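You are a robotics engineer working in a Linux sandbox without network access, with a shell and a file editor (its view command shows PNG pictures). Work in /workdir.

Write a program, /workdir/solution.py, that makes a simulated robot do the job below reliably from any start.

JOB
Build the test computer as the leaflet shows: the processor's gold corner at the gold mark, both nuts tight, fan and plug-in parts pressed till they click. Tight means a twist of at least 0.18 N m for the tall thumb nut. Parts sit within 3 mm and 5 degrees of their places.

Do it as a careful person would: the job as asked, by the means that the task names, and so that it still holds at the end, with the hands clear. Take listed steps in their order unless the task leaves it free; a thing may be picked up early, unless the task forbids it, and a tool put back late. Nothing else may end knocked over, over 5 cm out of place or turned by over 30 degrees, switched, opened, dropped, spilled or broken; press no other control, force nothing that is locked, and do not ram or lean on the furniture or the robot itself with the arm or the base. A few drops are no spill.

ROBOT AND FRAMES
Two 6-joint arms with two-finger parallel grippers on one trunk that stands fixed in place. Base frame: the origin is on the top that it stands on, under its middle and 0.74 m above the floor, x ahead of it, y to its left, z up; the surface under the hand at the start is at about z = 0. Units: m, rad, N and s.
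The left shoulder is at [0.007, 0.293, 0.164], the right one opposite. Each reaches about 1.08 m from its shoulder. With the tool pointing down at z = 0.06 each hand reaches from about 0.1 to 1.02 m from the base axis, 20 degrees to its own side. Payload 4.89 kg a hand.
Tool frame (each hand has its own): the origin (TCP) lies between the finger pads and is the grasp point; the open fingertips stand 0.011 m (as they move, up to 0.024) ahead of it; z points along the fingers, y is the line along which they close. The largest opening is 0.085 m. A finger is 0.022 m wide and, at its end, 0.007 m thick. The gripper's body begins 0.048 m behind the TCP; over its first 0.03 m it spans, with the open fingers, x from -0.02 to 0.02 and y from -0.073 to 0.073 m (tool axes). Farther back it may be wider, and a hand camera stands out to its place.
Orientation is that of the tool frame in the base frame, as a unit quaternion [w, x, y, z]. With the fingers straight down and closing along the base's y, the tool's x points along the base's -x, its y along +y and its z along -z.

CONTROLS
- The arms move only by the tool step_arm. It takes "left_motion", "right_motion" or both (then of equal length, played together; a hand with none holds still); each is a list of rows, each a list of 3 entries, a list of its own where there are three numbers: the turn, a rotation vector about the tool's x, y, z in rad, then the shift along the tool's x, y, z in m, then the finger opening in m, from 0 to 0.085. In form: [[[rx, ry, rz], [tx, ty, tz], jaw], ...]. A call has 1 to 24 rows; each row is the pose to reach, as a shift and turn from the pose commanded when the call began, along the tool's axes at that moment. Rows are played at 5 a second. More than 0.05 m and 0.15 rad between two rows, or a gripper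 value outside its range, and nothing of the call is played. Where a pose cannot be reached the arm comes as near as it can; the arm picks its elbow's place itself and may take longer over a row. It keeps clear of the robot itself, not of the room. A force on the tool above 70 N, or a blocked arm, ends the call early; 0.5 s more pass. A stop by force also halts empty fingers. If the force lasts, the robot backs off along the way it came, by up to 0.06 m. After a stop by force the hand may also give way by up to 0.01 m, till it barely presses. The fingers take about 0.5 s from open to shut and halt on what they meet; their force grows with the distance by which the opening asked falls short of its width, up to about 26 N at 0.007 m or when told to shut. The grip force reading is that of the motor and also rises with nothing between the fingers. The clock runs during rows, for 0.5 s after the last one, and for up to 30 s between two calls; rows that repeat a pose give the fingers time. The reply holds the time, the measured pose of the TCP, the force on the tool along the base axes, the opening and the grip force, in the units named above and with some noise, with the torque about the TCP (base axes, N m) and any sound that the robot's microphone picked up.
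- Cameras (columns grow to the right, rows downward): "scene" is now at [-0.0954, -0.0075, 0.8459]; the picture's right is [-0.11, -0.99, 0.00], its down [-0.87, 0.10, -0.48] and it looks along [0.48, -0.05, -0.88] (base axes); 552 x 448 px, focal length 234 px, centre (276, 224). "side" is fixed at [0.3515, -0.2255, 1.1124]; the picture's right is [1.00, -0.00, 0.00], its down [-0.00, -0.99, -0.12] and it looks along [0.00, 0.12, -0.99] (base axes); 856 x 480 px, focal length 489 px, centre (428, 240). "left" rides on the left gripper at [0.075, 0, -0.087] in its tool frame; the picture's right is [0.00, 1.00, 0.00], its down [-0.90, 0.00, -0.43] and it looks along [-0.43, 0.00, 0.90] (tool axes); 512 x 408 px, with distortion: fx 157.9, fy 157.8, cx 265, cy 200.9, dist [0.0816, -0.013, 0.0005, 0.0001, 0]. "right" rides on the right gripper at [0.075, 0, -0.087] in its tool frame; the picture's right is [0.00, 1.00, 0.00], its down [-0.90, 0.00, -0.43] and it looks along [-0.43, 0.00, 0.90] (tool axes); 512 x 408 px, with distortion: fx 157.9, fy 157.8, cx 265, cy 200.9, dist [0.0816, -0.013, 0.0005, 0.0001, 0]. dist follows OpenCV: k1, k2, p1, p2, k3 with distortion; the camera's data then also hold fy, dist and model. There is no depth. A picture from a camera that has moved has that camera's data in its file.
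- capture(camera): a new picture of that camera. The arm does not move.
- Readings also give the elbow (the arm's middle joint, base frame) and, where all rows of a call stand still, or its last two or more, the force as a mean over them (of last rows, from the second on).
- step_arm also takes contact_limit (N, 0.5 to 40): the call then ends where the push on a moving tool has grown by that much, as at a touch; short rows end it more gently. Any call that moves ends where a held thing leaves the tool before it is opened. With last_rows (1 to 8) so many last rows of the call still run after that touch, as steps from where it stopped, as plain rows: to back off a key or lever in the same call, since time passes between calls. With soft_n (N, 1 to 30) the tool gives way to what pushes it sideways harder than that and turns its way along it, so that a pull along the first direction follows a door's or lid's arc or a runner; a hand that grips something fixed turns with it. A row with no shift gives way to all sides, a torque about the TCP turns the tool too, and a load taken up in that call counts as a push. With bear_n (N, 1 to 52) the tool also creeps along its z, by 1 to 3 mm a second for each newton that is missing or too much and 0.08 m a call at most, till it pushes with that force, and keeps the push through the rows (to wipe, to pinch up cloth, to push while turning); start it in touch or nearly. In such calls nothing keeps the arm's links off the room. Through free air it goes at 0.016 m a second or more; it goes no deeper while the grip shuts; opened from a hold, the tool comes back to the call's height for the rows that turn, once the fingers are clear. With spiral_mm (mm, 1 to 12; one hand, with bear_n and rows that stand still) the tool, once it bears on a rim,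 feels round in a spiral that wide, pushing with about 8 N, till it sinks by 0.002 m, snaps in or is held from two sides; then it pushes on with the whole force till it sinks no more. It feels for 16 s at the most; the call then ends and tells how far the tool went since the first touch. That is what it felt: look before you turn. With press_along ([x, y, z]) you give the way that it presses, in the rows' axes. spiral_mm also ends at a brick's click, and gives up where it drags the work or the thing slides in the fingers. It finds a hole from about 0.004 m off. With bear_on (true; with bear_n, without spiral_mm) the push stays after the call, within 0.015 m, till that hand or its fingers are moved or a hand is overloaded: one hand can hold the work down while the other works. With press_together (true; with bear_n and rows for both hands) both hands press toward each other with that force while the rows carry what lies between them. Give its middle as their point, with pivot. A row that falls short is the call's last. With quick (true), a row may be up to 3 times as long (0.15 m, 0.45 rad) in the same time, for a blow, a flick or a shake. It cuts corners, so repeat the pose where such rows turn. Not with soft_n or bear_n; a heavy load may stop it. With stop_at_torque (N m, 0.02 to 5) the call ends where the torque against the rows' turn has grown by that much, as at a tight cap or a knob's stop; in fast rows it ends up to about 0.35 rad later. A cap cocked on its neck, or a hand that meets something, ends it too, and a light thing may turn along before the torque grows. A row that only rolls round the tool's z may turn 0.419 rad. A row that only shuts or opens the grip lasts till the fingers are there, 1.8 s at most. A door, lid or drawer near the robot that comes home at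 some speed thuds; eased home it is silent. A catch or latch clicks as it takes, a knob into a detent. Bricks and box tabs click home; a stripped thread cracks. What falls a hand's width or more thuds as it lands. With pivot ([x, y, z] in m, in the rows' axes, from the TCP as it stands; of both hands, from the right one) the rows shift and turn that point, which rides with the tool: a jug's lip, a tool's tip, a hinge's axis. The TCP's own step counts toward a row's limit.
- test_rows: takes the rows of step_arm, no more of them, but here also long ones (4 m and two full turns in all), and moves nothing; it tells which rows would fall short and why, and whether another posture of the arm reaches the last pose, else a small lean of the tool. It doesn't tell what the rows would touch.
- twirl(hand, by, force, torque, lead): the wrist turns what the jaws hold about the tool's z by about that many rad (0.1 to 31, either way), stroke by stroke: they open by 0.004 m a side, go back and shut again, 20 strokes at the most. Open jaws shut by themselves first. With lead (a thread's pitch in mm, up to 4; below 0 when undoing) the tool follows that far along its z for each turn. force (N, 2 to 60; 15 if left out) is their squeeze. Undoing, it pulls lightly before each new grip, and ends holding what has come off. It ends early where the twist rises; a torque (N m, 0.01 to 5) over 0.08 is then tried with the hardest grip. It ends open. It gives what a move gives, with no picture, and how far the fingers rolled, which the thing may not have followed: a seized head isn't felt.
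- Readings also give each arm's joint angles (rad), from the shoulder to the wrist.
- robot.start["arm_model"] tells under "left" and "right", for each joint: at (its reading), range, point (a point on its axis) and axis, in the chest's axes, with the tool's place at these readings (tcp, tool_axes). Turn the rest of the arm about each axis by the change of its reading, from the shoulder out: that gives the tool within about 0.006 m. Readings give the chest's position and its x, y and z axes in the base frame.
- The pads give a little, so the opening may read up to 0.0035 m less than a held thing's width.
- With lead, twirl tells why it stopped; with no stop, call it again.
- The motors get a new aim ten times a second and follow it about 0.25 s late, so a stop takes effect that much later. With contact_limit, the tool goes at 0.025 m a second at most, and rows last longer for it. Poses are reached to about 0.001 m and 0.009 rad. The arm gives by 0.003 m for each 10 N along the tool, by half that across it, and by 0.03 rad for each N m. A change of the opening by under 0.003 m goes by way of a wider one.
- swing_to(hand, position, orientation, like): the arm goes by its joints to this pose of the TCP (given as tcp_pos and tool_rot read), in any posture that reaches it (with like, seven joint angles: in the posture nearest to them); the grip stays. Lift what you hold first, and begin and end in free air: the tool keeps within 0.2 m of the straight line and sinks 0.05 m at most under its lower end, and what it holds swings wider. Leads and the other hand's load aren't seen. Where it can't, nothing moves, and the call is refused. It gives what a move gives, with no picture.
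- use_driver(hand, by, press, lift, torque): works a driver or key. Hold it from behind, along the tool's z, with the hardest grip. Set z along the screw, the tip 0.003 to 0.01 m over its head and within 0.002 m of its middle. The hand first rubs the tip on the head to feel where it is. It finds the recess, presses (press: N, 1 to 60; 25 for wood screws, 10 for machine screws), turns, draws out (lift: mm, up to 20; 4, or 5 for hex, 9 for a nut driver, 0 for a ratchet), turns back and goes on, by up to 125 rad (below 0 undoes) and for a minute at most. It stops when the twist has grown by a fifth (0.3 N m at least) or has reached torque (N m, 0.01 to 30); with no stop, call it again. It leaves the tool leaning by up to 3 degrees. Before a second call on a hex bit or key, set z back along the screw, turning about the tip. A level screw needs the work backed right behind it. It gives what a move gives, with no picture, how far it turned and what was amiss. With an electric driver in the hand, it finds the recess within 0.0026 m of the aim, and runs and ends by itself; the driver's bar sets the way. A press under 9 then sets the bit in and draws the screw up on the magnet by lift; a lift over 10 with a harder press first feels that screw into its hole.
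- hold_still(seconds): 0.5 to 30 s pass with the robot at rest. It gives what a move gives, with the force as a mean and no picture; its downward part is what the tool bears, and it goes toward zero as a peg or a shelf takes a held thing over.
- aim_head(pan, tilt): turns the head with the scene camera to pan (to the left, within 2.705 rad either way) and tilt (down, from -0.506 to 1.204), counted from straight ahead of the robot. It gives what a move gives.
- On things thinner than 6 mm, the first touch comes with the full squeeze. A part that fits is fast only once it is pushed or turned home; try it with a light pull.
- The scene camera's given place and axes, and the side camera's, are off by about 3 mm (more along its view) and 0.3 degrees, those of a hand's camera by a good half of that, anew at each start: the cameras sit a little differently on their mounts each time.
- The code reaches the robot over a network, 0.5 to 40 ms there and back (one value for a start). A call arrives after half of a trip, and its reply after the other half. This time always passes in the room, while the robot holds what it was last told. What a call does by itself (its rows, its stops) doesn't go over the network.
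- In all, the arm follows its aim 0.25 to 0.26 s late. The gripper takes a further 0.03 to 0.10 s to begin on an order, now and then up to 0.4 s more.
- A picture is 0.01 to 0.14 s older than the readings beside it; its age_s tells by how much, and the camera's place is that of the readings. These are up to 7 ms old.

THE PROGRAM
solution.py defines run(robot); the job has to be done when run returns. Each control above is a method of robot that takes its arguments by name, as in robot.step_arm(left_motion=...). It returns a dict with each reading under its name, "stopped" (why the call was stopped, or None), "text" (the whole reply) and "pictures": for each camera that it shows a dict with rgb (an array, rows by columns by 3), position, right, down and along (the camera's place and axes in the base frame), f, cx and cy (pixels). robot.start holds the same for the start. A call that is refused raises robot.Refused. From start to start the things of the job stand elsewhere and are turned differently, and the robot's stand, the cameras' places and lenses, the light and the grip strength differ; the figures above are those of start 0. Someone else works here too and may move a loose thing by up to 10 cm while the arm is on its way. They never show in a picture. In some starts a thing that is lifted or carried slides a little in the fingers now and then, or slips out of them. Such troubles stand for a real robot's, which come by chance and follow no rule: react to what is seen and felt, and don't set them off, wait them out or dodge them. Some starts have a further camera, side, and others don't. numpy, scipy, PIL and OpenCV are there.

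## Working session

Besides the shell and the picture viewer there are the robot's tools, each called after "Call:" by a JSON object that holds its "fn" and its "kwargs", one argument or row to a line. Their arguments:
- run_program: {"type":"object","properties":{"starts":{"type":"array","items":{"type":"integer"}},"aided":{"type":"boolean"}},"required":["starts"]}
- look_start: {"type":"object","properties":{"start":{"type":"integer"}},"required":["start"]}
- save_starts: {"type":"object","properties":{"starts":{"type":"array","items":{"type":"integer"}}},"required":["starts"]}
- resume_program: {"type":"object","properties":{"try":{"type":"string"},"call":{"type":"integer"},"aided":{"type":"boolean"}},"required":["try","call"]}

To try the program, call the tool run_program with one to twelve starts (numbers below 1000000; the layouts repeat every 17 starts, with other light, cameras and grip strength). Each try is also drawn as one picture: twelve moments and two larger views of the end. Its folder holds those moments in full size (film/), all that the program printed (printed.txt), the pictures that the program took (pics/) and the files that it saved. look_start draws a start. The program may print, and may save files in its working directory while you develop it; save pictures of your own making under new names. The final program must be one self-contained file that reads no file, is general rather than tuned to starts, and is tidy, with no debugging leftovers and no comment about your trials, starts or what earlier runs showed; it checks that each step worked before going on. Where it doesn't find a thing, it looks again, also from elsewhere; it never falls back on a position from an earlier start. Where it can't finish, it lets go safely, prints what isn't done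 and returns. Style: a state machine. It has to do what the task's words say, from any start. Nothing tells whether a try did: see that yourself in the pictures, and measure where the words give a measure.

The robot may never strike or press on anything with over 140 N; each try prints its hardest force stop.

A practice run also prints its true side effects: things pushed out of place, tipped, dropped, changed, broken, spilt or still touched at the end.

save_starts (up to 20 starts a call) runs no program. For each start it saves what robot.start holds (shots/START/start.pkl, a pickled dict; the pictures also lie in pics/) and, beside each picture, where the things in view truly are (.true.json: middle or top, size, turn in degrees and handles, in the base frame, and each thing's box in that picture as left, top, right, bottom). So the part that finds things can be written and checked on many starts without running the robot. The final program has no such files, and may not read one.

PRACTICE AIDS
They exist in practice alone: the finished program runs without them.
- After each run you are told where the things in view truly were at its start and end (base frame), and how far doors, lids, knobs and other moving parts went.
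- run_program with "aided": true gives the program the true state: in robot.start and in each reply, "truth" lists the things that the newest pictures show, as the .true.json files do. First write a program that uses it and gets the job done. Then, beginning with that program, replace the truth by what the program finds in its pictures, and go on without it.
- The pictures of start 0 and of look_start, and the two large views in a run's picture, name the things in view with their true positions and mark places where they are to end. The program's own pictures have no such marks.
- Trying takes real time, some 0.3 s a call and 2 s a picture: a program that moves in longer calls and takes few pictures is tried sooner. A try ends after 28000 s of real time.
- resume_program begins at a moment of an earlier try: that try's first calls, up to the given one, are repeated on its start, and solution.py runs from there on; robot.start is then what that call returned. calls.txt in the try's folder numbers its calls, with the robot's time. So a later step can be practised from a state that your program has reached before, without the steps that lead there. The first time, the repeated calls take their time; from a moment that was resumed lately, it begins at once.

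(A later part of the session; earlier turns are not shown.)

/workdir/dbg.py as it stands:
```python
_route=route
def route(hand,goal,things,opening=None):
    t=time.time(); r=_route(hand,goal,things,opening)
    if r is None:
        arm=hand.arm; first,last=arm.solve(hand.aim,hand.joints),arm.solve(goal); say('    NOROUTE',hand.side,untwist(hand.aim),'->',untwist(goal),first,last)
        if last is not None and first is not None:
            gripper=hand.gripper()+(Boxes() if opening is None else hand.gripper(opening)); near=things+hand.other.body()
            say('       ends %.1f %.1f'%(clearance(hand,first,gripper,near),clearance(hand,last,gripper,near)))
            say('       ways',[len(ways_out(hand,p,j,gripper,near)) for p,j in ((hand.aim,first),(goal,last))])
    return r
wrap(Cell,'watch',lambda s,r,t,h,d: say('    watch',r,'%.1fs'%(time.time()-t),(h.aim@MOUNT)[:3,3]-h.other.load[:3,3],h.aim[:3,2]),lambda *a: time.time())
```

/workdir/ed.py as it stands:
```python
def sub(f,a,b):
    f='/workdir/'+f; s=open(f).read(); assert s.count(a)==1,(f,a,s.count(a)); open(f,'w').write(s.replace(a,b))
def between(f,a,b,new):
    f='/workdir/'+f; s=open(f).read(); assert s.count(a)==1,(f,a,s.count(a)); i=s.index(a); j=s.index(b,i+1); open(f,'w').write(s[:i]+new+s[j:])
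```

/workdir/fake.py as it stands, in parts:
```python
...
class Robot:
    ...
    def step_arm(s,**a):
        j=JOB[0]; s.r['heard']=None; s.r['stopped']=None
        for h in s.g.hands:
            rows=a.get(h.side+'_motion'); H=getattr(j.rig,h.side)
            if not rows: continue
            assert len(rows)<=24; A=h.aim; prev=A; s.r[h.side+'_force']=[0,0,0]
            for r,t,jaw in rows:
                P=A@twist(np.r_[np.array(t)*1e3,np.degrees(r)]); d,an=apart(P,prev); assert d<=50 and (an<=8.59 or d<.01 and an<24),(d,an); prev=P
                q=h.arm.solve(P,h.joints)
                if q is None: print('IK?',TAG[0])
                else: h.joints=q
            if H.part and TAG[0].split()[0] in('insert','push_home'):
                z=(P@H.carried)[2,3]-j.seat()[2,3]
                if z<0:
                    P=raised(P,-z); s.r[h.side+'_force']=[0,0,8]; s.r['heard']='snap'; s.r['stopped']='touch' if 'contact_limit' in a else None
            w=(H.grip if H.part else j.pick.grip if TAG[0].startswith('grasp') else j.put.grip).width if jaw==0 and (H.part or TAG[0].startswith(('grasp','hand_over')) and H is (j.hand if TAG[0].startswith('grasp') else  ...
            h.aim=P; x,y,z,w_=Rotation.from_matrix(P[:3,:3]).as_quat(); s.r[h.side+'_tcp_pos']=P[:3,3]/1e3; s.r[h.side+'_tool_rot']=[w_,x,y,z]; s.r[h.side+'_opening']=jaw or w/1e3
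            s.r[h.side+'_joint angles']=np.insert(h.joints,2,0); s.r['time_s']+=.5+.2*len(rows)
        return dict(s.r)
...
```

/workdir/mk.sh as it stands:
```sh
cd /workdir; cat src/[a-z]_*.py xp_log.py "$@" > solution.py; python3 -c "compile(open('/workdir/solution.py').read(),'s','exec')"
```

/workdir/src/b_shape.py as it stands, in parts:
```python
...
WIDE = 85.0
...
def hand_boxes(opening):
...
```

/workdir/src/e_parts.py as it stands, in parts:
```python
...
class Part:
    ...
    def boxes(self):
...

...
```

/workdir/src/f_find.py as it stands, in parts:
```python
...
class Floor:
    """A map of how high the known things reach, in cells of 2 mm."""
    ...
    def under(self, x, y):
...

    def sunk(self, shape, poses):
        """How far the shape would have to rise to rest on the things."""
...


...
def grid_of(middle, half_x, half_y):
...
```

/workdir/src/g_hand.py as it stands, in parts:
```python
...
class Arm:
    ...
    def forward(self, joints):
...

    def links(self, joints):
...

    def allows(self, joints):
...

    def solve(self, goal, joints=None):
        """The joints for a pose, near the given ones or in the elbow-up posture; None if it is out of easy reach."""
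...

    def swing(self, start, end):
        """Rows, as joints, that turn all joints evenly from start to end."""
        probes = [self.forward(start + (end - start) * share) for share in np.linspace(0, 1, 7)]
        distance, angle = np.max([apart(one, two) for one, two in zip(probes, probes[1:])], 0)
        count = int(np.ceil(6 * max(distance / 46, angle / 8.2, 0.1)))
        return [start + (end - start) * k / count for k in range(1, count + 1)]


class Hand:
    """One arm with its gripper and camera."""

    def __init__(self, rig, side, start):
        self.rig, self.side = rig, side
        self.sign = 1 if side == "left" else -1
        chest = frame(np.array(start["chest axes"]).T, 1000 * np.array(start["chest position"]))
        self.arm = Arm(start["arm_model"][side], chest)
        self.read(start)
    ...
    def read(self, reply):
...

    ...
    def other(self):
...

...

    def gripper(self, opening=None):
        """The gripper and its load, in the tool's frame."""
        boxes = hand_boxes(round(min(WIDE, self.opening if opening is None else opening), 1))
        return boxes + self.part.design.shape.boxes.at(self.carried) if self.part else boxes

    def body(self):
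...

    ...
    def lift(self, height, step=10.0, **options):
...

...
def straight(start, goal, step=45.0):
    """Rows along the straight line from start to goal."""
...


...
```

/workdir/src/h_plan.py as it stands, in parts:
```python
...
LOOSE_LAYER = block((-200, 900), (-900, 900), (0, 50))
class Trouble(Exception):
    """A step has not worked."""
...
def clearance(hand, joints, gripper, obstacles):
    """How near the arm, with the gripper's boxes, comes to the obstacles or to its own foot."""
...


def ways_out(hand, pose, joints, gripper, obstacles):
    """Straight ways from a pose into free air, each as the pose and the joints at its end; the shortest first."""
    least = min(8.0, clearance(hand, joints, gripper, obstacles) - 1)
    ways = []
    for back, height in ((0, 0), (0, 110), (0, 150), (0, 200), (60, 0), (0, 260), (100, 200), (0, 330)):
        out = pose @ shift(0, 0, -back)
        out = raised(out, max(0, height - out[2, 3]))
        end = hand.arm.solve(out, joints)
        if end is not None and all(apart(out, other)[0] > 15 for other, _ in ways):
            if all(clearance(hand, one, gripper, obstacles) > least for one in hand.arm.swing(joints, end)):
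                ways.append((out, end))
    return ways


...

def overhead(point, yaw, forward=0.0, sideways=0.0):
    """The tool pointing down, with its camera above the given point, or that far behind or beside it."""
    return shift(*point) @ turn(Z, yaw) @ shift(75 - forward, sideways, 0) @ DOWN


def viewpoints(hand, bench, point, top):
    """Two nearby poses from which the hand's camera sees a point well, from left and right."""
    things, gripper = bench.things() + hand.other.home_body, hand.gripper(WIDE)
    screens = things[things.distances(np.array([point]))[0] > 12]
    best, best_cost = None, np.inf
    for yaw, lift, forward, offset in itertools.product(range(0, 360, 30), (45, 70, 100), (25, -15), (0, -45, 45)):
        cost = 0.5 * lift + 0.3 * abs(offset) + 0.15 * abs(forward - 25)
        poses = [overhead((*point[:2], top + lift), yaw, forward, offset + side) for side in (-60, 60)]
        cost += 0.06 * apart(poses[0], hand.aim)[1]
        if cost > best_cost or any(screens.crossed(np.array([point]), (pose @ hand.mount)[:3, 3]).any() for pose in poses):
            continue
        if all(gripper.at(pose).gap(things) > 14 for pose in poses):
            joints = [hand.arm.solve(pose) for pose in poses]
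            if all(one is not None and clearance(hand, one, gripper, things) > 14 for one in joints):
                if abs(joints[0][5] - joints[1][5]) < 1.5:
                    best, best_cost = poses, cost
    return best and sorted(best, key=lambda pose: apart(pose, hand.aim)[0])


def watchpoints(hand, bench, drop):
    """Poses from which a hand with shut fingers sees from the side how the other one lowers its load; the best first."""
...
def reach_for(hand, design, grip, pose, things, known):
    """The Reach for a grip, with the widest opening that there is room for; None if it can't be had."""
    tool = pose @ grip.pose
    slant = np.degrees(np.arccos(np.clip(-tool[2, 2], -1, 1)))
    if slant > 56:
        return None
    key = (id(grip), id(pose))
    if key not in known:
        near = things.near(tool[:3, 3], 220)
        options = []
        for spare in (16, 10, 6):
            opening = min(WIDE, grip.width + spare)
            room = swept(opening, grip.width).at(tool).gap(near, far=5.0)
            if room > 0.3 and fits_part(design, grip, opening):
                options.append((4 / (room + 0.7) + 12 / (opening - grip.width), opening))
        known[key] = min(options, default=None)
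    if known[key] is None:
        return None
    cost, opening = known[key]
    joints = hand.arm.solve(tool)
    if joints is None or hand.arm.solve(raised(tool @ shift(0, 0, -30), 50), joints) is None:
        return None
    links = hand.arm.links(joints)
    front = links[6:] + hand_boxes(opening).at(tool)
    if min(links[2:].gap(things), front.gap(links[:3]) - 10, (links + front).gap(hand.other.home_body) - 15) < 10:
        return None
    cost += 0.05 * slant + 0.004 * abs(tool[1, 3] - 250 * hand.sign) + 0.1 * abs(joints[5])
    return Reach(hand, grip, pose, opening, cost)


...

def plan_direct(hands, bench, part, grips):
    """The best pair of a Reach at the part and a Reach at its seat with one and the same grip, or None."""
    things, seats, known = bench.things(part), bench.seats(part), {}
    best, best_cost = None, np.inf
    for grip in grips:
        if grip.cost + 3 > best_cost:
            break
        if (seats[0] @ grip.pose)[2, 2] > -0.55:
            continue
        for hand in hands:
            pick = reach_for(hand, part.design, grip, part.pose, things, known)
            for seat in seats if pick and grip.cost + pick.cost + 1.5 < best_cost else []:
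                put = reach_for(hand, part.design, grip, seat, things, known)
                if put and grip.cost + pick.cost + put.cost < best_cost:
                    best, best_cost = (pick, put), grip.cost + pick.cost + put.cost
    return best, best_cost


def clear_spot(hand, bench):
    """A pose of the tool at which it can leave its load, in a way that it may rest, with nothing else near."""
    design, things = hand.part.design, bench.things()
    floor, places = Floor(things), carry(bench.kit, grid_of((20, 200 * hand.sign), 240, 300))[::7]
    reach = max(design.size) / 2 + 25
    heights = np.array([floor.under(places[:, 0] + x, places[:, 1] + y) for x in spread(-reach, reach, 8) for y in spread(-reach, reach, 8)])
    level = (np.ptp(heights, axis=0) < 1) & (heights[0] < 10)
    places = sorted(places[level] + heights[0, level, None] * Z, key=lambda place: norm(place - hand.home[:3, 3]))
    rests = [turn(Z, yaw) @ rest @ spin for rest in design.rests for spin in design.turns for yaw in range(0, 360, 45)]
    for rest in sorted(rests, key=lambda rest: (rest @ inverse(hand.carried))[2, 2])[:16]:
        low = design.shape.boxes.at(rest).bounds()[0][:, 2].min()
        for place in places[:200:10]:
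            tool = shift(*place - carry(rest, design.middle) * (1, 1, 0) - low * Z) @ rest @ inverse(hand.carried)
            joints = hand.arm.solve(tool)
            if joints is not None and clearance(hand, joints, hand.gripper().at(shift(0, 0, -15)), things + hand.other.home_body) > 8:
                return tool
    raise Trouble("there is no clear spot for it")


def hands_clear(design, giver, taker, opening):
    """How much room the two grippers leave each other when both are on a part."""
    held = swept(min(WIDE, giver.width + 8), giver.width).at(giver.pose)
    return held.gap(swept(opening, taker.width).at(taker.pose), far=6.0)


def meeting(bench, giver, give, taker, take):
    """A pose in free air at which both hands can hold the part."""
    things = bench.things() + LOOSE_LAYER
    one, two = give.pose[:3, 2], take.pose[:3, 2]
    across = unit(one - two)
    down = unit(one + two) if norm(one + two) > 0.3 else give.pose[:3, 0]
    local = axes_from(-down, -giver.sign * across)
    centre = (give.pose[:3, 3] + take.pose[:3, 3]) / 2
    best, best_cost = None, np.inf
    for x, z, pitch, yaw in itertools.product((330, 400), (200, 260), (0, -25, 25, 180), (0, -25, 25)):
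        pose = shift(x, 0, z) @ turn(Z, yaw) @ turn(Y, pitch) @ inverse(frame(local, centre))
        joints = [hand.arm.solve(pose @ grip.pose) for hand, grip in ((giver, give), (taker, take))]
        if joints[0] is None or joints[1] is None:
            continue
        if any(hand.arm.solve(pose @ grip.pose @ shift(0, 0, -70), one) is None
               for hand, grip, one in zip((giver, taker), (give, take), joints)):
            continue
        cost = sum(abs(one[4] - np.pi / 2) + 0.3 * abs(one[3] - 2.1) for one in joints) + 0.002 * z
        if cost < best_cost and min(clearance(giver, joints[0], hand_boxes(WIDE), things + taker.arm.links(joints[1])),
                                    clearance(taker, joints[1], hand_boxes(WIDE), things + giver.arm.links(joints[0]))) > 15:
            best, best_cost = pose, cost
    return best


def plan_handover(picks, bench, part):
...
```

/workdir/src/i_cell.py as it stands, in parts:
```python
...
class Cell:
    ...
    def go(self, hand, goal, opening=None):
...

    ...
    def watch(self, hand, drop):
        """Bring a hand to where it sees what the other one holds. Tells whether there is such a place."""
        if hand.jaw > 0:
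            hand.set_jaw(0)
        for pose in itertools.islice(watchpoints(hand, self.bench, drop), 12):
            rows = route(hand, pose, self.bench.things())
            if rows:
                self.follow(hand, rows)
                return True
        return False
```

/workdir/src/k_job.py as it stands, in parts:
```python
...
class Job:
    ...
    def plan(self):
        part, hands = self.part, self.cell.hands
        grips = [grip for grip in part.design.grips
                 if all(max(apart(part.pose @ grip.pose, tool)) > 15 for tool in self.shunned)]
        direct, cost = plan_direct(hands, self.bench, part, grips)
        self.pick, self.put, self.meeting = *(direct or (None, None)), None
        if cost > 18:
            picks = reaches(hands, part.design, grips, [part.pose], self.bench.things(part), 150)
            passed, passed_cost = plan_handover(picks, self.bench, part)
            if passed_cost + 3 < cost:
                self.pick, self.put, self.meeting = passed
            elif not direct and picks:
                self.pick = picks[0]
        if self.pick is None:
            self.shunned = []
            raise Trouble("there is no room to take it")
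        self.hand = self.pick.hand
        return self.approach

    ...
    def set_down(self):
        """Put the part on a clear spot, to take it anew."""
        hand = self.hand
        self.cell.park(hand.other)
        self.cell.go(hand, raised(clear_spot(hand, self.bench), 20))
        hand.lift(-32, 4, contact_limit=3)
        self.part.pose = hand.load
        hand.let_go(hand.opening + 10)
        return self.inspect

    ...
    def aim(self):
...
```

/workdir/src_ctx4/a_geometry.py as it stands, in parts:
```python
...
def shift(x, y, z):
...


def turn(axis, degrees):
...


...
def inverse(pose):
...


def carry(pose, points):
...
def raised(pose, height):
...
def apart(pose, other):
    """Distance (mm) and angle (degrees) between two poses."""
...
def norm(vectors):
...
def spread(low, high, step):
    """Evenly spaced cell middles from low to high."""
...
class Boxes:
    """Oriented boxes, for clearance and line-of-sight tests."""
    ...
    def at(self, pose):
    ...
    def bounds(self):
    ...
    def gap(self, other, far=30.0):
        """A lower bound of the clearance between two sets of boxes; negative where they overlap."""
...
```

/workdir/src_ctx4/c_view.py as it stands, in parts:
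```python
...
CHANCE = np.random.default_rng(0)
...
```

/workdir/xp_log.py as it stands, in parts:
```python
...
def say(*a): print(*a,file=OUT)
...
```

```bash
cd /workdir && grep -h -A2 -m2 NOROUTE /tmp/fake{7,10,11,15}.txt | cut -c1-230; grep -h "NOROUTE" -A2 /tmp/fake{10,11,15,2}.txt | tail -3 | cut -c1-230; for n in 10 11 15 2; do grep -h PASS /tmp/fake$n.txt | head -3| cut -c1-230; grep -h -A2 NOROUTE /tmp/fake$n.txt | tail -3 | cut -c1-230; done
```

```text
    NOROUTE left [ 365.   -97.2   79.8 -100.8 -100.8  -41.8] -> [325.  125.   71.  127.3 127.3  -0. ] [ 1.   0.8  1.2  1.3  2.  -0.4] [ 0.5 -0.   2.4  2.4  1.6 -1.1]
       ends 20.0 20.0
       ways [2, 7]
    NOROUTE left [ 365.   -97.2   79.8 -100.8 -100.8  -41.8] -> [205.  125.   71.  127.3 127.3  -0. ] [ 1.   0.8  1.2  1.3  2.  -0.4] [ 0.7 -0.2  2.5  2.3  1.6 -0.9]
       ends 20.0 20.0
       ways [2, 7]
--
    NOROUTE left [286.5 402.   67.5 161.7 -53.2   4.6] -> [ 265.    57.5  120.1 -127.3 -127.3   -0. ] [-0.7 -0.7  2.7  1.9  1.4  1.8] [ 0.7 -0.1  2.2  2.2  1.6 -0.8]
       ends 19.3 10.8
       ways [1, 7]
--
    NOROUTE right [ 300. -360.  280.    0.  180.    0.] -> [284.9 -47.9 304.2  36.3 137.9  55.9] [-0.3 -0.7  2.2  1.5  1.6 -0.3] [ 0.7 -0.5  2.5  2.9  1.5  1.2]
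       ends 20.0 -14.5
       ways [3, 1]
--
    NOROUTE left [ 290.9  454.2   72.3   74.8 -163.7   -0.2] -> [ 322.2   43.   112.6   -0.  -180.    -0. ] [-0.8 -0.6  2.7  2.1  1.6  0.1] [0.7 0.1 2.2 2.2 1.6 0.7]
       ends 20.0 14.5
       ways [2, 6]
--
    NOROUTE right [ 135.4 -150.9   54.8  129.7 -111.6   14. ] -> [308.9  -8.  235.9  17.6 138.3  49.5] [ 0.9 -0.2  2.5  2.2  1.7 -0.8] [ 0.8 -0.2  2.5  3.2  1.6  1. ]
       ends 20.0 20.0
       ways [1, 3]
--
    NOROUTE left [ 268.9  354.7   70.1 -180.     0.     0. ] -> [ 268.9  474.7   70.1 -180.     0.     0. ] [-0.4 -0.7  2.7  2.   1.6  2.8] [-0.9 -0.7  2.7  2.   1.6  2.2]
       ends 20.0 20.0
       ways [7, 3]
--
    NOROUTE right [ 300. -360.  280.    0.  180.    0.] -> [284.9 -47.9 304.2  36.3 137.9  55.9] [-0.3 -0.7  2.2  1.5  1.6 -0.3] [ 0.7 -0.5  2.5  2.9  1.5  1.2]
       ends 20.0 -14.6
       ways [3, 1]
    NOROUTE right [  84.6  -34.5   60.2 -148.2   68.4   23.6] -> [ 287.3 -501.8   48.6  162.7   -3.8  -28.7] [ 0.9 -0.1  2.6  2.7  1.2 -1.3] [-0.5 -0.2  2.6  2.2  2.   2.7]
       ends 2.9 18.7
       ways [2, 8]
    r w45 o61 c15.0+4.0 tip[-5. 43. 30.] z[-0.9 -0.3  0. ] y[-0.  0. -1.] -> l w2 o18 c14.2+2.2 tip[ 0. 20. 50.] z[ 0.  0. -1.] y[1. 0. 0.] PASS
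    l w17 o33 c8.3+2.6 tip[5. 0. 4.] z[1. 0. 0.] y[0. 1. 0.] -> r w17 o33 c6.6+2.4 tip[-0. -0. 16.] z[ 0.  0. -1.] y[-1.   0.3  0. ] PASS
    NOROUTE right [ 300. -360.  280.    0.  180.    0.] -> [284.9 -47.9 304.2  36.3 137.9  55.9] [-0.3 -0.7  2.2  1.5  1.6 -0.3] [ 0.7 -0.5  2.5  2.9  1.5  1.2]
       ends 20.0 -14.5
       ways [3, 1]
    r w45 o55 c11.4+4.9 tip[ -3. -33.  30.] z[-0.9 -0.3  0. ] y[0. 0. 1.] -> l w2 o18 c14.2+2.2 tip[ 0. 20. 50.] z[ 0.  0. -1.] y[1. 0. 0.] PASS
    NOROUTE right [ 135.4 -150.9   54.8  129.7 -111.6   14. ] -> [ 373.5 -476.8   43.5  121.5 -121.5   11.7] [ 0.9 -0.2  2.5  2.2  1.7 -0.8] [-0.5 -0.1  2.6  2.6  1.7 -2.1]
       ends 20.0 19.8
       ways [1, 7]
    r w45 o61 c11.4+3.9 tip[ -3. -32.  30.] z[-0.9  0.3 -0. ] y[0. 0. 1.] -> l w2 o18 c14.2+2.2 tip[ 0. 20. 50.] z[ 0.  0. -1.] y[1. 0. 0.] PASS
    l w17 o33 c8.3+3.0 tip[5. 0. 4.] z[1. 0. 0.] y[-0. -1.  0.] -> r w17 o33 c6.6+2.4 tip[-0. -0. 16.] z[ 0.  0. -1.] y[-1.   0.3  0. ] PASS
    NOROUTE right [ 300. -360.  280.    0.  180.    0.] -> [284.9 -47.9 304.2  36.3 137.9  55.9] [-0.3 -0.7  2.2  1.5  1.6 -0.3] [ 0.7 -0.5  2.5  2.9  1.5  1.2]
       ends 20.0 -14.6
       ways [3, 1]
    r w45 o61 c12.9+2.8 tip[-5. 44. 30.] z[-1.  0. -0.] y[0. 0. 1.] -> l w2 o18 c14.2+2.6 tip[ 0. 20. 50.] z[ 0.  0. -1.] y[1. 0. 0.] PASS
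    NOROUTE right [  84.6  -34.5   60.2 -148.2   68.4   23.6] -> [ 287.3 -501.8   48.6  162.7   -3.8  -28.7] [ 0.9 -0.1  2.6  2.7  1.2 -1.3] [-0.5 -0.2  2.6  2.2  2.   2.7]
       ends 2.9 18.7
       ways [2, 8]
```

```bash
cd /workdir && python3 - <<'E'
from ed import *
between('src/h_plan.py','def ways_out(','def overhead','''def explore(first, last, passable):
    """Stops on a way between two postures, found by chance steps from both ends; or None."""
    trees = [[first]], [[last]]
    for attempt in range(700):
        mine, theirs = trees[attempt % 2], trees[1 - attempt % 2]
        path = mine[int(len(mine) * np.sqrt(CHANCE.random()))]
        step = path[-1] + CHANCE.normal(size=6) * CHANCE.uniform(0.05, 0.4) * (1, 0.7, 1, 1.3, 1, 1)
        if passable(path[-1], step):
            mine.append(path + [step])
            nearest = min(theirs, key=lambda other: norm(other[-1] - step))
            if passable(step, nearest[-1]):
                stops, short = (mine[-1] + nearest[::-1])[::-1 if attempt % 2 else 1], [first]
                while len(stops) > 1:
                    stops = stops[next((k for k in range(len(stops) - 1, 1, -1) if passable(stops[0], stops[k])), 1):]
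                    short.append(stops[0])
                return short
    return None


def route(hand, goal, things, opening=None, inventive=True):
    """Rows that take the hand to a pose without touching anything, if possible up, across and down; or None."""
    arm = hand.arm
    first, last = arm.solve(hand.aim, hand.joints), arm.solve(goal)
    if last is None:
        return None
    first = hand.joints if first is None else first
    gripper = hand.gripper() + (Boxes() if opening is None else hand.gripper(opening))
    near = things + hand.other.body()
    ends = [(obstacles, [clearance(hand, joints, gripper, obstacles) for joints in (first, last)]) for obstacles in (near, LOOSE_LAYER)]

    def free(joints):
        """The hand may be close to things only near the ends of its way."""
        away = norm(arm.forward(joints)[:3, 3] - [hand.aim[:3, 3], goal[:3, 3]])
        return all(clearance(hand, joints, gripper, obstacles) > min(13, *(np.array(rooms) - 2 + slope * np.maximum(away - slack, 0)))
                   for (obstacles, rooms), slack, slope in zip(ends, (45, 15), (0.15, 0.4)))

    def passable(start, end):
        return arm.allows(end) and all(map(free, arm.swing(start, end, 18)[::-1]))

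    for height in (0, 110, 150, 200, 260, 330):
        top, over = (raised(pose, max(0, height - pose[2, 3])) for pose in (hand.aim, goal))
        rise, sink = arm.line(first, top), arm.line(last, over)
        if rise and sink and passable(rise[-1], sink[-1]) and all(map(free, rise + sink)):
            across = arm.swing(rise[-1], sink[-1])
            path = rise[1:] + rise[1:][-1:] + across + sink[:0:-1] + [last] * (len(sink) > 1)
            return [arm.forward(joints) for joints in path[:-1]] + [goal]
    stops = explore(first, last, passable) if inventive else None
    return stops and [arm.forward(joints) for start, end in zip(stops, stops[1:]) for joints in arm.swing(start, end, 30) + [end]][:-1] + [goal]


''')
between('src/g_hand.py','    def swing(self','class Hand:','''    def swing(self, start, end, step=46.0):
        """Rows, as joints, that turn all joints evenly from start to end."""
        probes = [self.forward(start + (end - start) * share) for share in np.linspace(0, 1, 7)]
        distance, angle = np.max([apart(one, two) for one, two in zip(probes, probes[1:])], 0)
        count = int(np.ceil(6 * max(distance / step, angle / 8.2, 0.1)))
        return [start + (end - start) * k / count for k in range(1, count + 1)]

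    def line(self, start, goal):
        """The joints along a straight line from a posture to a pose, or None."""
        path, tool = [start], self.forward(start)
        for pose in straight(tool, goal, 35) if apart(tool, goal)[0] > 8 else []:
            path.append(self.solve(pose, path[-1]))
            if path[-1] is None:
                return None
        return path


''')
sub('src/i_cell.py','''            rows = route(hand, pose, self.bench.things())
''','''            rows = route(hand, pose, self.bench.things(), inventive=False)
''')
between('src/h_plan.py','def clear_spot','def hands_clear','''def clear_spots(hand, bench):
    """Poses in which a hand can leave its load to rest with nothing else near; the handiest first."""
    design, things = hand.part.design, bench.things()
    floor, places = Floor(things), carry(bench.kit, grid_of((20, 200 * hand.sign), 240, 330))[::7]
    offsets = spread(-1, 1, 0.15) * max(design.size) / 2
    for margin, (rest, yaw) in itertools.product((1 + 70 / max(design.size), 1 + 25 / max(design.size)), resting_ways(hand)):
        heights = np.array([floor.under(places[:, 0] + x, places[:, 1] + y) for x in margin * offsets for y in margin * offsets])
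        level = (np.ptp(heights, axis=0) < 1) & (heights[0] < 10)
        nearest = sorted(places[level] + heights[0, level, None] * Z, key=lambda place: norm(place - (420, 200 * hand.sign, 0)))
        pose = turn(Z, yaw) @ rest
        low = design.shape.boxes.at(pose).bounds()[0][:, 2].min()
        for place in nearest[:60:12]:
            spot = shift(*place - carry(pose, design.middle) * (1, 1, 0) - low * Z) @ pose
            tool = spot @ inverse(hand.carried)
            joints = hand.arm.solve(tool)
            if joints is not None and hand.gripper().at(tool).gap(things) > -2:
                if clearance(hand, joints, hand.gripper().at(shift(0, 0, -20)), things + hand.other.home_body) > 8:
                    yield spot
                    break


def resting_ways(hand):
    """The ways that the load may rest, with the tool at least partly above it, each turned several ways."""
    design = hand.part.design
    spins = [turn(Z, angle) for angle in range(0, 360, 15)] if design.rolls else design.turns
    rests = [min((rest @ spin for spin in spins), key=lambda rest: (rest @ inverse(hand.carried))[2, 2]) for rest in design.rests]
    return itertools.product([rest for rest in rests if (rest @ inverse(hand.carried))[2, 2] < -0.5], (0, 90, 180, 270, 45, 135, 225, 315))


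''')
between('src/h_plan.py','        if any(hand.arm.solve(pose @ grip.pose @ shift(0, 0, -70)','    return best\n\n\ndef plan_handover','''        cost = sum(abs(one[4] - np.pi / 2) + 0.3 * abs(one[3] - 2.1) for one in joints) + 0.002 * z
        if cost < best_cost:
            back = [hand.arm.solve(pose @ grip.pose @ shift(0, 0, -70), one) for hand, grip, one in zip((giver, taker), (give, take), joints)]
            cases = [(hand, own, hand.other.arm.links(joints[1 - k])) for k, hand in enumerate((giver, taker)) for own in (joints[k], back[k])]
            if all(own is not None and clearance(hand, own, hand_boxes(WIDE), things + other) > 15 for hand, own, other in cases):
                best, best_cost = pose, cost
''')
sub('src/h_plan.py','itertools.product((330, 400), (200, 260), (0, -25, 25, 180), (0, -25, 25))','itertools.product((330, 400), (170, 240), (0, -25, 25, 180), (0, -25, 25))')
between('src/k_job.py','''        self.cell.go(hand, raised(clear_spot(hand, self.bench), 20))''','        hand.lift(-32','''        spots = list(itertools.islice(clear_spots(hand, self.bench), 16))
        if not spots:
            raise Trouble("there is no clear spot for it")
        handy = (spot for spot in spots if plan_direct(self.cell.hands, self.bench, self.part, spot, self.part.design.grips)[0])
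        self.cell.go(hand, raised(next(handy, spots[0]) @ inverse(hand.carried), 20))
''')
sub('src/h_plan.py','def plan_direct(hands, bench, part, grips):','def plan_direct(hands, bench, part, pose, grips):')
sub('src/h_plan.py','pick = reach_for(hand, part.design, grip, part.pose, things, known)','pick = reach_for(hand, part.design, grip, pose, things, known)')
sub('src/k_job.py','plan_direct(hands, self.bench, part, grips)','plan_direct(hands, self.bench, part, part.pose, grips)')
sub('fake.py',"            w=(H.grip","""            if H.part and TAG[0].startswith('set_down') and 'contact_limit' in a: P=raised(P,max(0,Floor(j.bench.things()).sunk(H.part.design.shape,(P@H.carried)[None])[0])); s.r['stopped']='touch'
            w=(H.grip""")
s=open('dbg.py').read(); s=s.replace("opening=None):","opening=None,inventive=True):").replace("goal,things,opening)","goal,things,opening,inventive)").replace("if r is None:","if r is None and inventive:"); s='\n'.join(l for l in s.split('\n') if 'ways_out' not in l)
s+='''
_explore=explore
def explore(*a):
    t=time.time(); r=_explore(*a); say('    EXPLORE',r and len(r),'%.1fs'%(time.time()-t)); return r
'''
open('dbg.py','w').write(s)
E
export OMP_NUM_THREADS=1 OPENBLAS_NUM_THREADS=1; (X=dbg.py timeout 280 python3 fake.py 7 10 11 2>&1 | uniq -c & X=dbg.py timeout 280 python3 fake.py 14 15 2 2>&1 | uniq -c; wait); grep -h -A1 "EXPLORE\|NOROUTE" /tmp/fake{7,10,11,14,15,2}.txt | grep -v "^--\|measure" | cut -c1-200 | head -40
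```

```text
      1 The test computer is built.
      1 14 sim 599 pics 121 cpu 46
      1 The test computer is built.
      1 15 sim 580 pics 118 cpu 28
      1 The test computer is built.
      1 2 sim 648 pics 121 cpu 45
      1 The test computer is built.
      1 7 sim 601 pics 119 cpu 47
      1 The test computer is built.
      1 10 sim 597 pics 118 cpu 35
      2 buzzer: no free way for the left hand
      1 The test computer is built.
      1 11 sim 624 pics 125 cpu 43
    EXPLORE 3 0.2s
    watch False 0.7s [-140. -303.  318.] [ 0.  0. -1.]
    EXPLORE 3 0.2s
    EXPLORE 3 0.0s
    watch True 0.5s [ 86.5 -86.5  57.1] [-0.6  0.7 -0.4]
    EXPLORE 3 0.2s
    EXPLORE 3 0.1s
    watch True 0.9s [  28.6 -106.8   77.4] [-0.1  0.8 -0.6]
    EXPLORE 3 0.1s
    EXPLORE 3 0.3s
    watch True 0.5s [  61.2 -106.    57.1] [-0.4  0.8 -0.4]
    EXPLORE 4 0.2s
    EXPLORE 3 0.0s
    EXPLORE 3 0.0s
     #331 r t453 [322.5 -21.3 215.9] F [0 0 0]  o45.0 
    NOROUTE left [399.2 125.5  71.3 173.9  46.6  -0. ] -> [358.3 202.5  66.4  -0.  135.    0. ] [ 0.4  0.1  2.2  2.3  1.6 -2.2] None
!! buzzer: no free way for the left hand
    NOROUTE left [339.2 229.5  71.3 173.9  46.6  -0. ] -> [ 358.3  202.5   66.4 -166.3   -0.   -68.9] [ 0.2 -0.2  2.5  2.3  1.6 -2.4] None
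!! buzzer: no free way for the left hand
    EXPLORE 3 0.3s
    EXPLORE 3 0.1s
    watch True 0.8s [ 46.9 175.1  84.5] [-0.4 -0.8 -0.4]
    EXPLORE 3 0.0s
    watch True 0.9s [ 46.9 175.1  84.5] [-0.4 -0.8 -0.4]
    EXPLORE 3 0.3s
    EXPLORE 3 0.0s
    EXPLORE 3 0.2s
    EXPLORE 3 0.1s
    watch True 0.8s [ 28.6 106.8  77.4] [-0.3 -0.8 -0.6]
    EXPLORE 3 0.1s
    watch True 0.6s [ 46.9 175.1  84.5] [-0.4 -0.8 -0.4]
    EXPLORE 4 0.2s
    watch True 0.6s [-90.6 157.   84.5] [ 0.4 -0.7 -0.6]
    EXPLORE 5 0.7s
inspect buzzer #373 t535 real111
```

```bash
cd /workdir && python3 - <<'E'
from ed import *
sub('src/h_plan.py','''    if joints is None or hand.arm.solve(raised(tool @ shift(0, 0, -30), 50), joints) is None:
        return None
''','''    if joints is None or hand.arm.solve(raised(tool, 50), joints) is None or hand.arm.solve(tool @ shift(0, 0, -45)) is None:
        return None
''')
E
sh mk.sh xp4.py
```

```text
(no output)
```

Call:
{"fn": "run_program", "kwargs": {
  "starts": [0,5,7,13],
  "aided": true
}}

```text
start 0: the program ran to its end; ended at 1049 s after 526 calls; force stops 0; side effects: none; picture: runs/010_start0/film.png
truly, at the start (base frame, m): salvaged processor middle [0.265, 0.105, 0.02], turned -90.0 degrees; copper block middle [0.265, 0.175, 0.022], turned -90.0 degrees; finned cooler middle [0.176, -0.074, 0.019], turned -108.0 degrees; backup battery middle [0.356, -0.438, 0.019], turned -13.0 degrees; tall thumb nut middle [0.386, 0.081, 0.027], turned -56.0 degrees; tall thumb nut middle [0.467, 0.146, 0.027], turned 148.0 degrees; cooling fan middle [0.367, 0.185, 0.021], turned -54.0 degrees; memory module middle [0.315, -0.314, 0.025], turned -90.0 degrees; memory module middle [0.315, -0.274, 0.025],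 turned -90.0 degrees; memory module middle [0.315, -0.354, 0.025], turned -90.0 degrees; memory module middle [0.315, -0.394, 0.025], turned -90.0 degrees; network card middle [0.573, -0.411, 0.006], turned 25.0 degrees; buzzer middle [0.182, 0.061, 0.008], turned 117.0 degrees; disk drive middle [0.45, 0.24, 0.058], turned -90.0 degrees; leaflet middle [0.65, -0.057, 0.133], turned -91.0 degrees; computer kitting board middle [0.375, -0.085, 0.016], turned -90.0 degrees
truly, at the end (base frame, m): salvaged processor middle [0.364, -0.057, 0.028], turned -89.0 degrees; copper block middle [0.364, -0.057, 0.035], turned -90.0 degrees; finned cooler middle [0.363, -0.057, 0.057], turned -90.0 degrees; backup battery middle [0.259, -0.05, 0.031], turned 90.0 degrees; tall thumb nut middle [0.364, -0.104, 0.063], turned -39.0 degrees; tall thumb nut middle [0.364, -0.01, 0.063], turned 35.0 degrees; cooling fan middle [0.363, -0.057, 0.076], turned 180.0 degrees; memory module middle [0.331, -0.143, 0.039], turned -90.0 degrees; memory module middle [0.331, -0.16, 0.04], turned -90.0 degrees; memory module middle [0.331, -0.181, 0.039], turned -90.0 degrees; memory module middle [0.331, -0.203, 0.04], turned -90.0 degrees; network card middle [0.157, -0.182, 0.006], turned -90.0 degrees; buzzer middle [0.268, -0.118, 0.033], turned -90.0 degrees; disk drive middle [0.357, 0.032, 0.07], turned -90.0 degrees; scrap tray middle [0.245, 0.595, 0.013], turned -92.0 degrees; red thumb nut middle [0.375, 0.672, 0.083], turned -90.0 degrees
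network card: the other hand did not get hold of it
network card: the other hand did not get hold of it
network card: the left hand was stopped on its way
disk drive: the right hand was stopped on its way
The test computer is built.

start 5: the program ran to its end; ended at 1075 s after 560 calls; force stops 0; side effects: none; picture: runs/010_start5/film.png
truly, at the start (base frame, m): salvaged processor middle [0.165, 0.155, 0.02], turned -90.0 degrees; copper block middle [0.165, 0.225, 0.022], turned -90.0 degrees; finned cooler middle [0.362, 0.37, 0.024], turned -94.0 degrees; backup battery middle [0.468, -0.322, 0.011], turned 146.0 degrees; tall thumb nut middle [0.401, 0.084, 0.027], turned 164.0 degrees; tall thumb nut middle [0.436, 0.269, 0.019], turned -92.0 degrees; cooling fan middle [0.266, 0.337, 0.02], turned 162.0 degrees; memory module middle [0.215, -0.264, 0.025], turned -90.0 degrees; memory module middle [0.215, -0.224, 0.025], turned -90.0 degrees; memory module middle [0.215, -0.304, 0.025], turned -90.0 degrees; memory module middle [0.215, -0.344, 0.025], turned -90.0 degrees; network card middle [0.305, -0.446, 0.008], turned -97.0 degrees; buzzer middle [0.187, 0.32, 0.017], turned -109.0 degrees; disk drive middle [0.35, 0.29, 0.058], turned -90.0 degrees; leaflet middle [0.549, -0.037, 0.133], turned -88.0 degrees; computer kitting board middle [0.275, -0.035, 0.016], turned -90.0 degrees
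truly, at the end (base frame, m): salvaged processor middle [0.265, -0.006, 0.028], turned -89.0 degrees; copper block middle [0.264, -0.006, 0.035], turned -90.0 degrees; finned cooler middle [0.265, -0.005, 0.057], turned 89.0 degrees; backup battery middle [0.159, 0.001, 0.031], turned -90.0 degrees; tall thumb nut middle [0.265, -0.053, 0.063], turned 87.0 degrees; tall thumb nut middle [0.265, 0.041, 0.063], turned -157.0 degrees; cooling fan middle [0.265, -0.005, 0.076], turned 90.0 degrees; memory module middle [0.232, -0.09, 0.039], turned -90.0 degrees; memory module middle [0.232, -0.109, 0.04], turned -90.0 degrees; memory module middle [0.232, -0.131, 0.039], turned -90.0 degrees; memory module middle [0.215, -0.344, 0.025], turned -90.0 degrees; network card middle [0.195, 0.011, 0.049], turned -90.0 degrees; buzzer middle [0.169, -0.067, 0.033], turned -90.0 degrees; disk drive middle [0.258, 0.083, 0.07], turned -90.0 degrees; red thumb nut middle [0.275, 0.722, 0.083], turned -90.0 degrees; computer kitting board middle [0.275, -0.035, 0.016], turned -90.0 degrees
memory module 2: the right hand was stopped on its way
memory module 3: the left hand was stopped on its way
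memory module 4: the right hand was stopped on its way
memory module 4: the fingers did not close on it as they should
memory module 4: the right hand was stopped on its way
network card: the other hand did not get hold of it
network card: the other hand did not get hold of it
disk drive: the right hand was stopped on its way
The test computer is built.

start 7: the program crashed; ended at 1011 s after 514 calls; force stops 0; side effects: pc buzzer is still touched; picture: runs/010_start7/film.png
truly, at the start (base frame, m): salvaged processor middle [0.265, 0.105, 0.02], turned -90.0 degrees; copper block middle [0.265, 0.175, 0.022], turned -90.0 degrees; finned cooler middle [0.165, 0.202, 0.019], turned 2.0 degrees; backup battery middle [0.544, -0.239, 0.011], turned -91.0 degrees; tall thumb nut middle [0.476, 0.075, 0.027], turned 38.0 degrees; tall thumb nut middle [0.517, 0.182, 0.027], turned -177.0 degrees; cooling fan middle [0.322, 0.313, 0.013], turned 135.0 degrees; memory module middle [0.315, -0.314, 0.025], turned -90.0 degrees; memory module middle [0.315, -0.274, 0.025], turned -90.0 degrees; memory module middle [0.315, -0.354, 0.025], turned -90.0 degrees; memory module middle [0.315, -0.394, 0.025], turned -90.0 degrees; network card middle [0.22, -0.076, 0.012], turned -88.0 degrees; buzzer middle [0.204, 0.278, 0.008], turned 147.0 degrees; disk drive middle [0.45, 0.24, 0.058], turned -90.0 degrees; leaflet middle [0.676, -0.152, 0.133], turned -90.0 degrees; computer kitting board middle [0.375, -0.085, 0.016], turned -90.0 degrees
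truly, at the end (base frame, m): salvaged processor middle [0.365, -0.057, 0.028], turned -89.0 degrees; copper block middle [0.365, -0.058, 0.035], turned -90.0 degrees; finned cooler middle [0.365, -0.058, 0.057], turned -90.0 degrees; backup battery middle [0.544, -0.239, 0.011], turned -91.0 degrees; tall thumb nut middle [0.365, -0.105, 0.063], turned 86.0 degrees; tall thumb nut middle [0.365, -0.011, 0.063], turned 76.0 degrees; cooling fan middle [0.365, -0.058, 0.076], turned 0.0 degrees; memory module middle [0.437, -0.568, 0.003], turned -89.0 degrees; memory module middle [0.332, -0.162, 0.04], turned -90.0 degrees; memory module middle [0.332, -0.184, 0.039], turned -90.0 degrees; memory module middle [0.338, -0.197, 0.034], turned -90.0 degrees; network card middle [0.472, -0.021, 0.016], turned 25.0 degrees; buzzer middle [0.272, -0.117, 0.054], turned 100.0 degrees; disk drive middle [0.45, 0.24, 0.058], turned -90.0 degrees; computer test bed middle [0.33, -0.086, 0.031], turned -90.0 degrees; computer kitting board middle [0.375, -0.085, 0.016], turned -90.0 degrees
memory module 1: it does not go in
memory module 1: the fingers did not close on it as they should
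memory module 1: the fingers did not close on it as they should
memory module 2: it is not where it seemed to be
memory module 4: the right hand was stopped on its way
network card: the right hand was stopped on its way
network card: the fingers did not close on it as they should
network card: the other hand did not get hold of it
Traceback (most recent call last):
  File "solution.py", line 2156, in run
    try: job.run()
         ~~~~~~~^^
  File "solution.py", line 1772, in run
    state = state()
  File "solution.py", line 2129, in g
    s=before and before(self,*a,**k); r=f(self,*a,**k)
                                        ~^^^^^^^^^^^^^
  File "solution.py", line 1970, in aim
    cell.measure_board(views)
    ~~~~~~~~~~~~~~~~~~^^^^^^^
  File "solution.py", line 2129, in g
    s=before and before(self,*a,**k); r=f(self,*a,**k)
                                        ~^^^^^^^^^^^^^
  File "solution.py", line 1729, in measure_board
    self.bench.move_board(board)
    ~~~~~~~~~~~~~~~~~~~~~^^^^^^^
  File "solution.py", line 1250, in move_board
    part.pose = board @ inverse(self.board) @ part.pose
                ~~~~~~~~~~~~~~~~~~~~~~~~~~~~^~~~~~~~~~~
ValueError: matmul: Input operand 1 does not have enough dimensions (has 0, gufunc core with signature (n?,k),(k,m?)->(n?,m?) requires 1)

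start 13: the program crashed; ended at 913 s after 456 calls; force stops 0; side effects: pc buzzer is still touched; picture: runs/010_start13/film.png
truly, at the start (base frame, m): salvaged processor middle [0.265, 0.105, 0.02], turned -90.0 degrees; copper block middle [0.265, 0.175, 0.022], turned -90.0 degrees; finned cooler middle [0.208, 0.306, 0.024], turned -9.0 degrees; backup battery middle [0.498, -0.174, 0.019], turned 96.0 degrees; tall thumb nut middle [0.367, 0.129, 0.027], turned -157.0 degrees; tall thumb nut middle [0.374, 0.19, 0.027], turned -55.0 degrees; cooling fan middle [0.345, 0.341, 0.008], turned 8.0 degrees; memory module middle [0.315, -0.314, 0.025], turned -90.0 degrees; memory module middle [0.315, -0.274, 0.025], turned -90.0 degrees; memory module middle [0.315, -0.354, 0.025], turned -90.0 degrees; memory module middle [0.315, -0.394, 0.025], turned -90.0 degrees; network card middle [0.529, -0.076, 0.007], turned 78.0 degrees; buzzer middle [0.552, 0.153, 0.009], turned 146.0 degrees; disk drive middle [0.45, 0.24, 0.058], turned -90.0 degrees; leaflet middle [0.676, -0.106, 0.133], turned -89.0 degrees; computer kitting board middle [0.375, -0.085, 0.016], turned -90.0 degrees
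truly, at the end (base frame, m): salvaged processor middle [0.365, -0.057, 0.028], turned -89.0 degrees; copper block middle [0.365, -0.057, 0.035], turned -90.0 degrees; finned cooler middle [0.365, -0.056, 0.057], turned 90.0 degrees; backup battery middle [0.498, -0.174, 0.019], turned 96.0 degrees; tall thumb nut middle [0.366, 0.118, 0.018], turned -50.0 degrees; tall thumb nut middle [0.365, -0.104, 0.063], turned -166.0 degrees; cooling fan middle [0.365, -0.056, 0.076], turned -89.0 degrees; memory module middle [0.333, -0.14, 0.04], turned -90.0 degrees; memory module middle [0.333, -0.161, 0.04], turned -90.0 degrees; memory module middle [0.333, -0.18, 0.04], turned -90.0 degrees; memory module middle [0.333, -0.202, 0.04], turned -90.0 degrees; network card middle [0.159, -0.183, 0.006], turned 1.0 degrees; buzzer middle [0.269, -0.117, 0.054], turned -81.0 degrees; disk drive middle [0.45, 0.24, 0.058], turned -90.0 degrees; computer test bed middle [0.33, -0.085, 0.031], turned -90.0 degrees; computer kitting board middle [0.375, -0.085, 0.016], turned -90.0 degrees
copper block: the left hand was stopped on its way
nut 1: the left hand was stopped on its way
nut 1: it is no longer as it was
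nut 1: it is no longer as it was
network card: the other hand did not get hold of it
network card: the other hand did not get hold of it
network card: the other hand did not get hold of it
Traceback (most recent call last):
  File "solution.py", line 2156, in run
    try: job.run()
         ~~~~~~~^^
  File "solution.py", line 1772, in run
    state = state()
  File "solution.py", line 2129, in g
    s=before and before(self,*a,**k); r=f(self,*a,**k)
                                        ~^^^^^^^^^^^^^
  File "solution.py", line 1970, in aim
    cell.measure_board(views)
    ~~~~~~~~~~~~~~~~~~^^^^^^^
  File "solution.py", line 2129, in g
    s=before and before(self,*a,**k); r=f(self,*a,**k)
                                        ~^^^^^^^^^^^^^
  File "solution.py", line 1729, in measure_board
    self.bench.move_board(board)
    ~~~~~~~~~~~~~~~~~~~~~^^^^^^^
  File "solution.py", line 1250, in move_board
    part.pose = board @ inverse(self.board) @ part.pose
                ~~~~~~~~~~~~~~~~~~~~~~~~~~~~^~~~~~~~~~~
ValueError: matmul: Input operand 1 does not have enough dimensions (has 0, gufunc core with signature (n?,k),(k,m?)->(n?,m?) requires 1)
```

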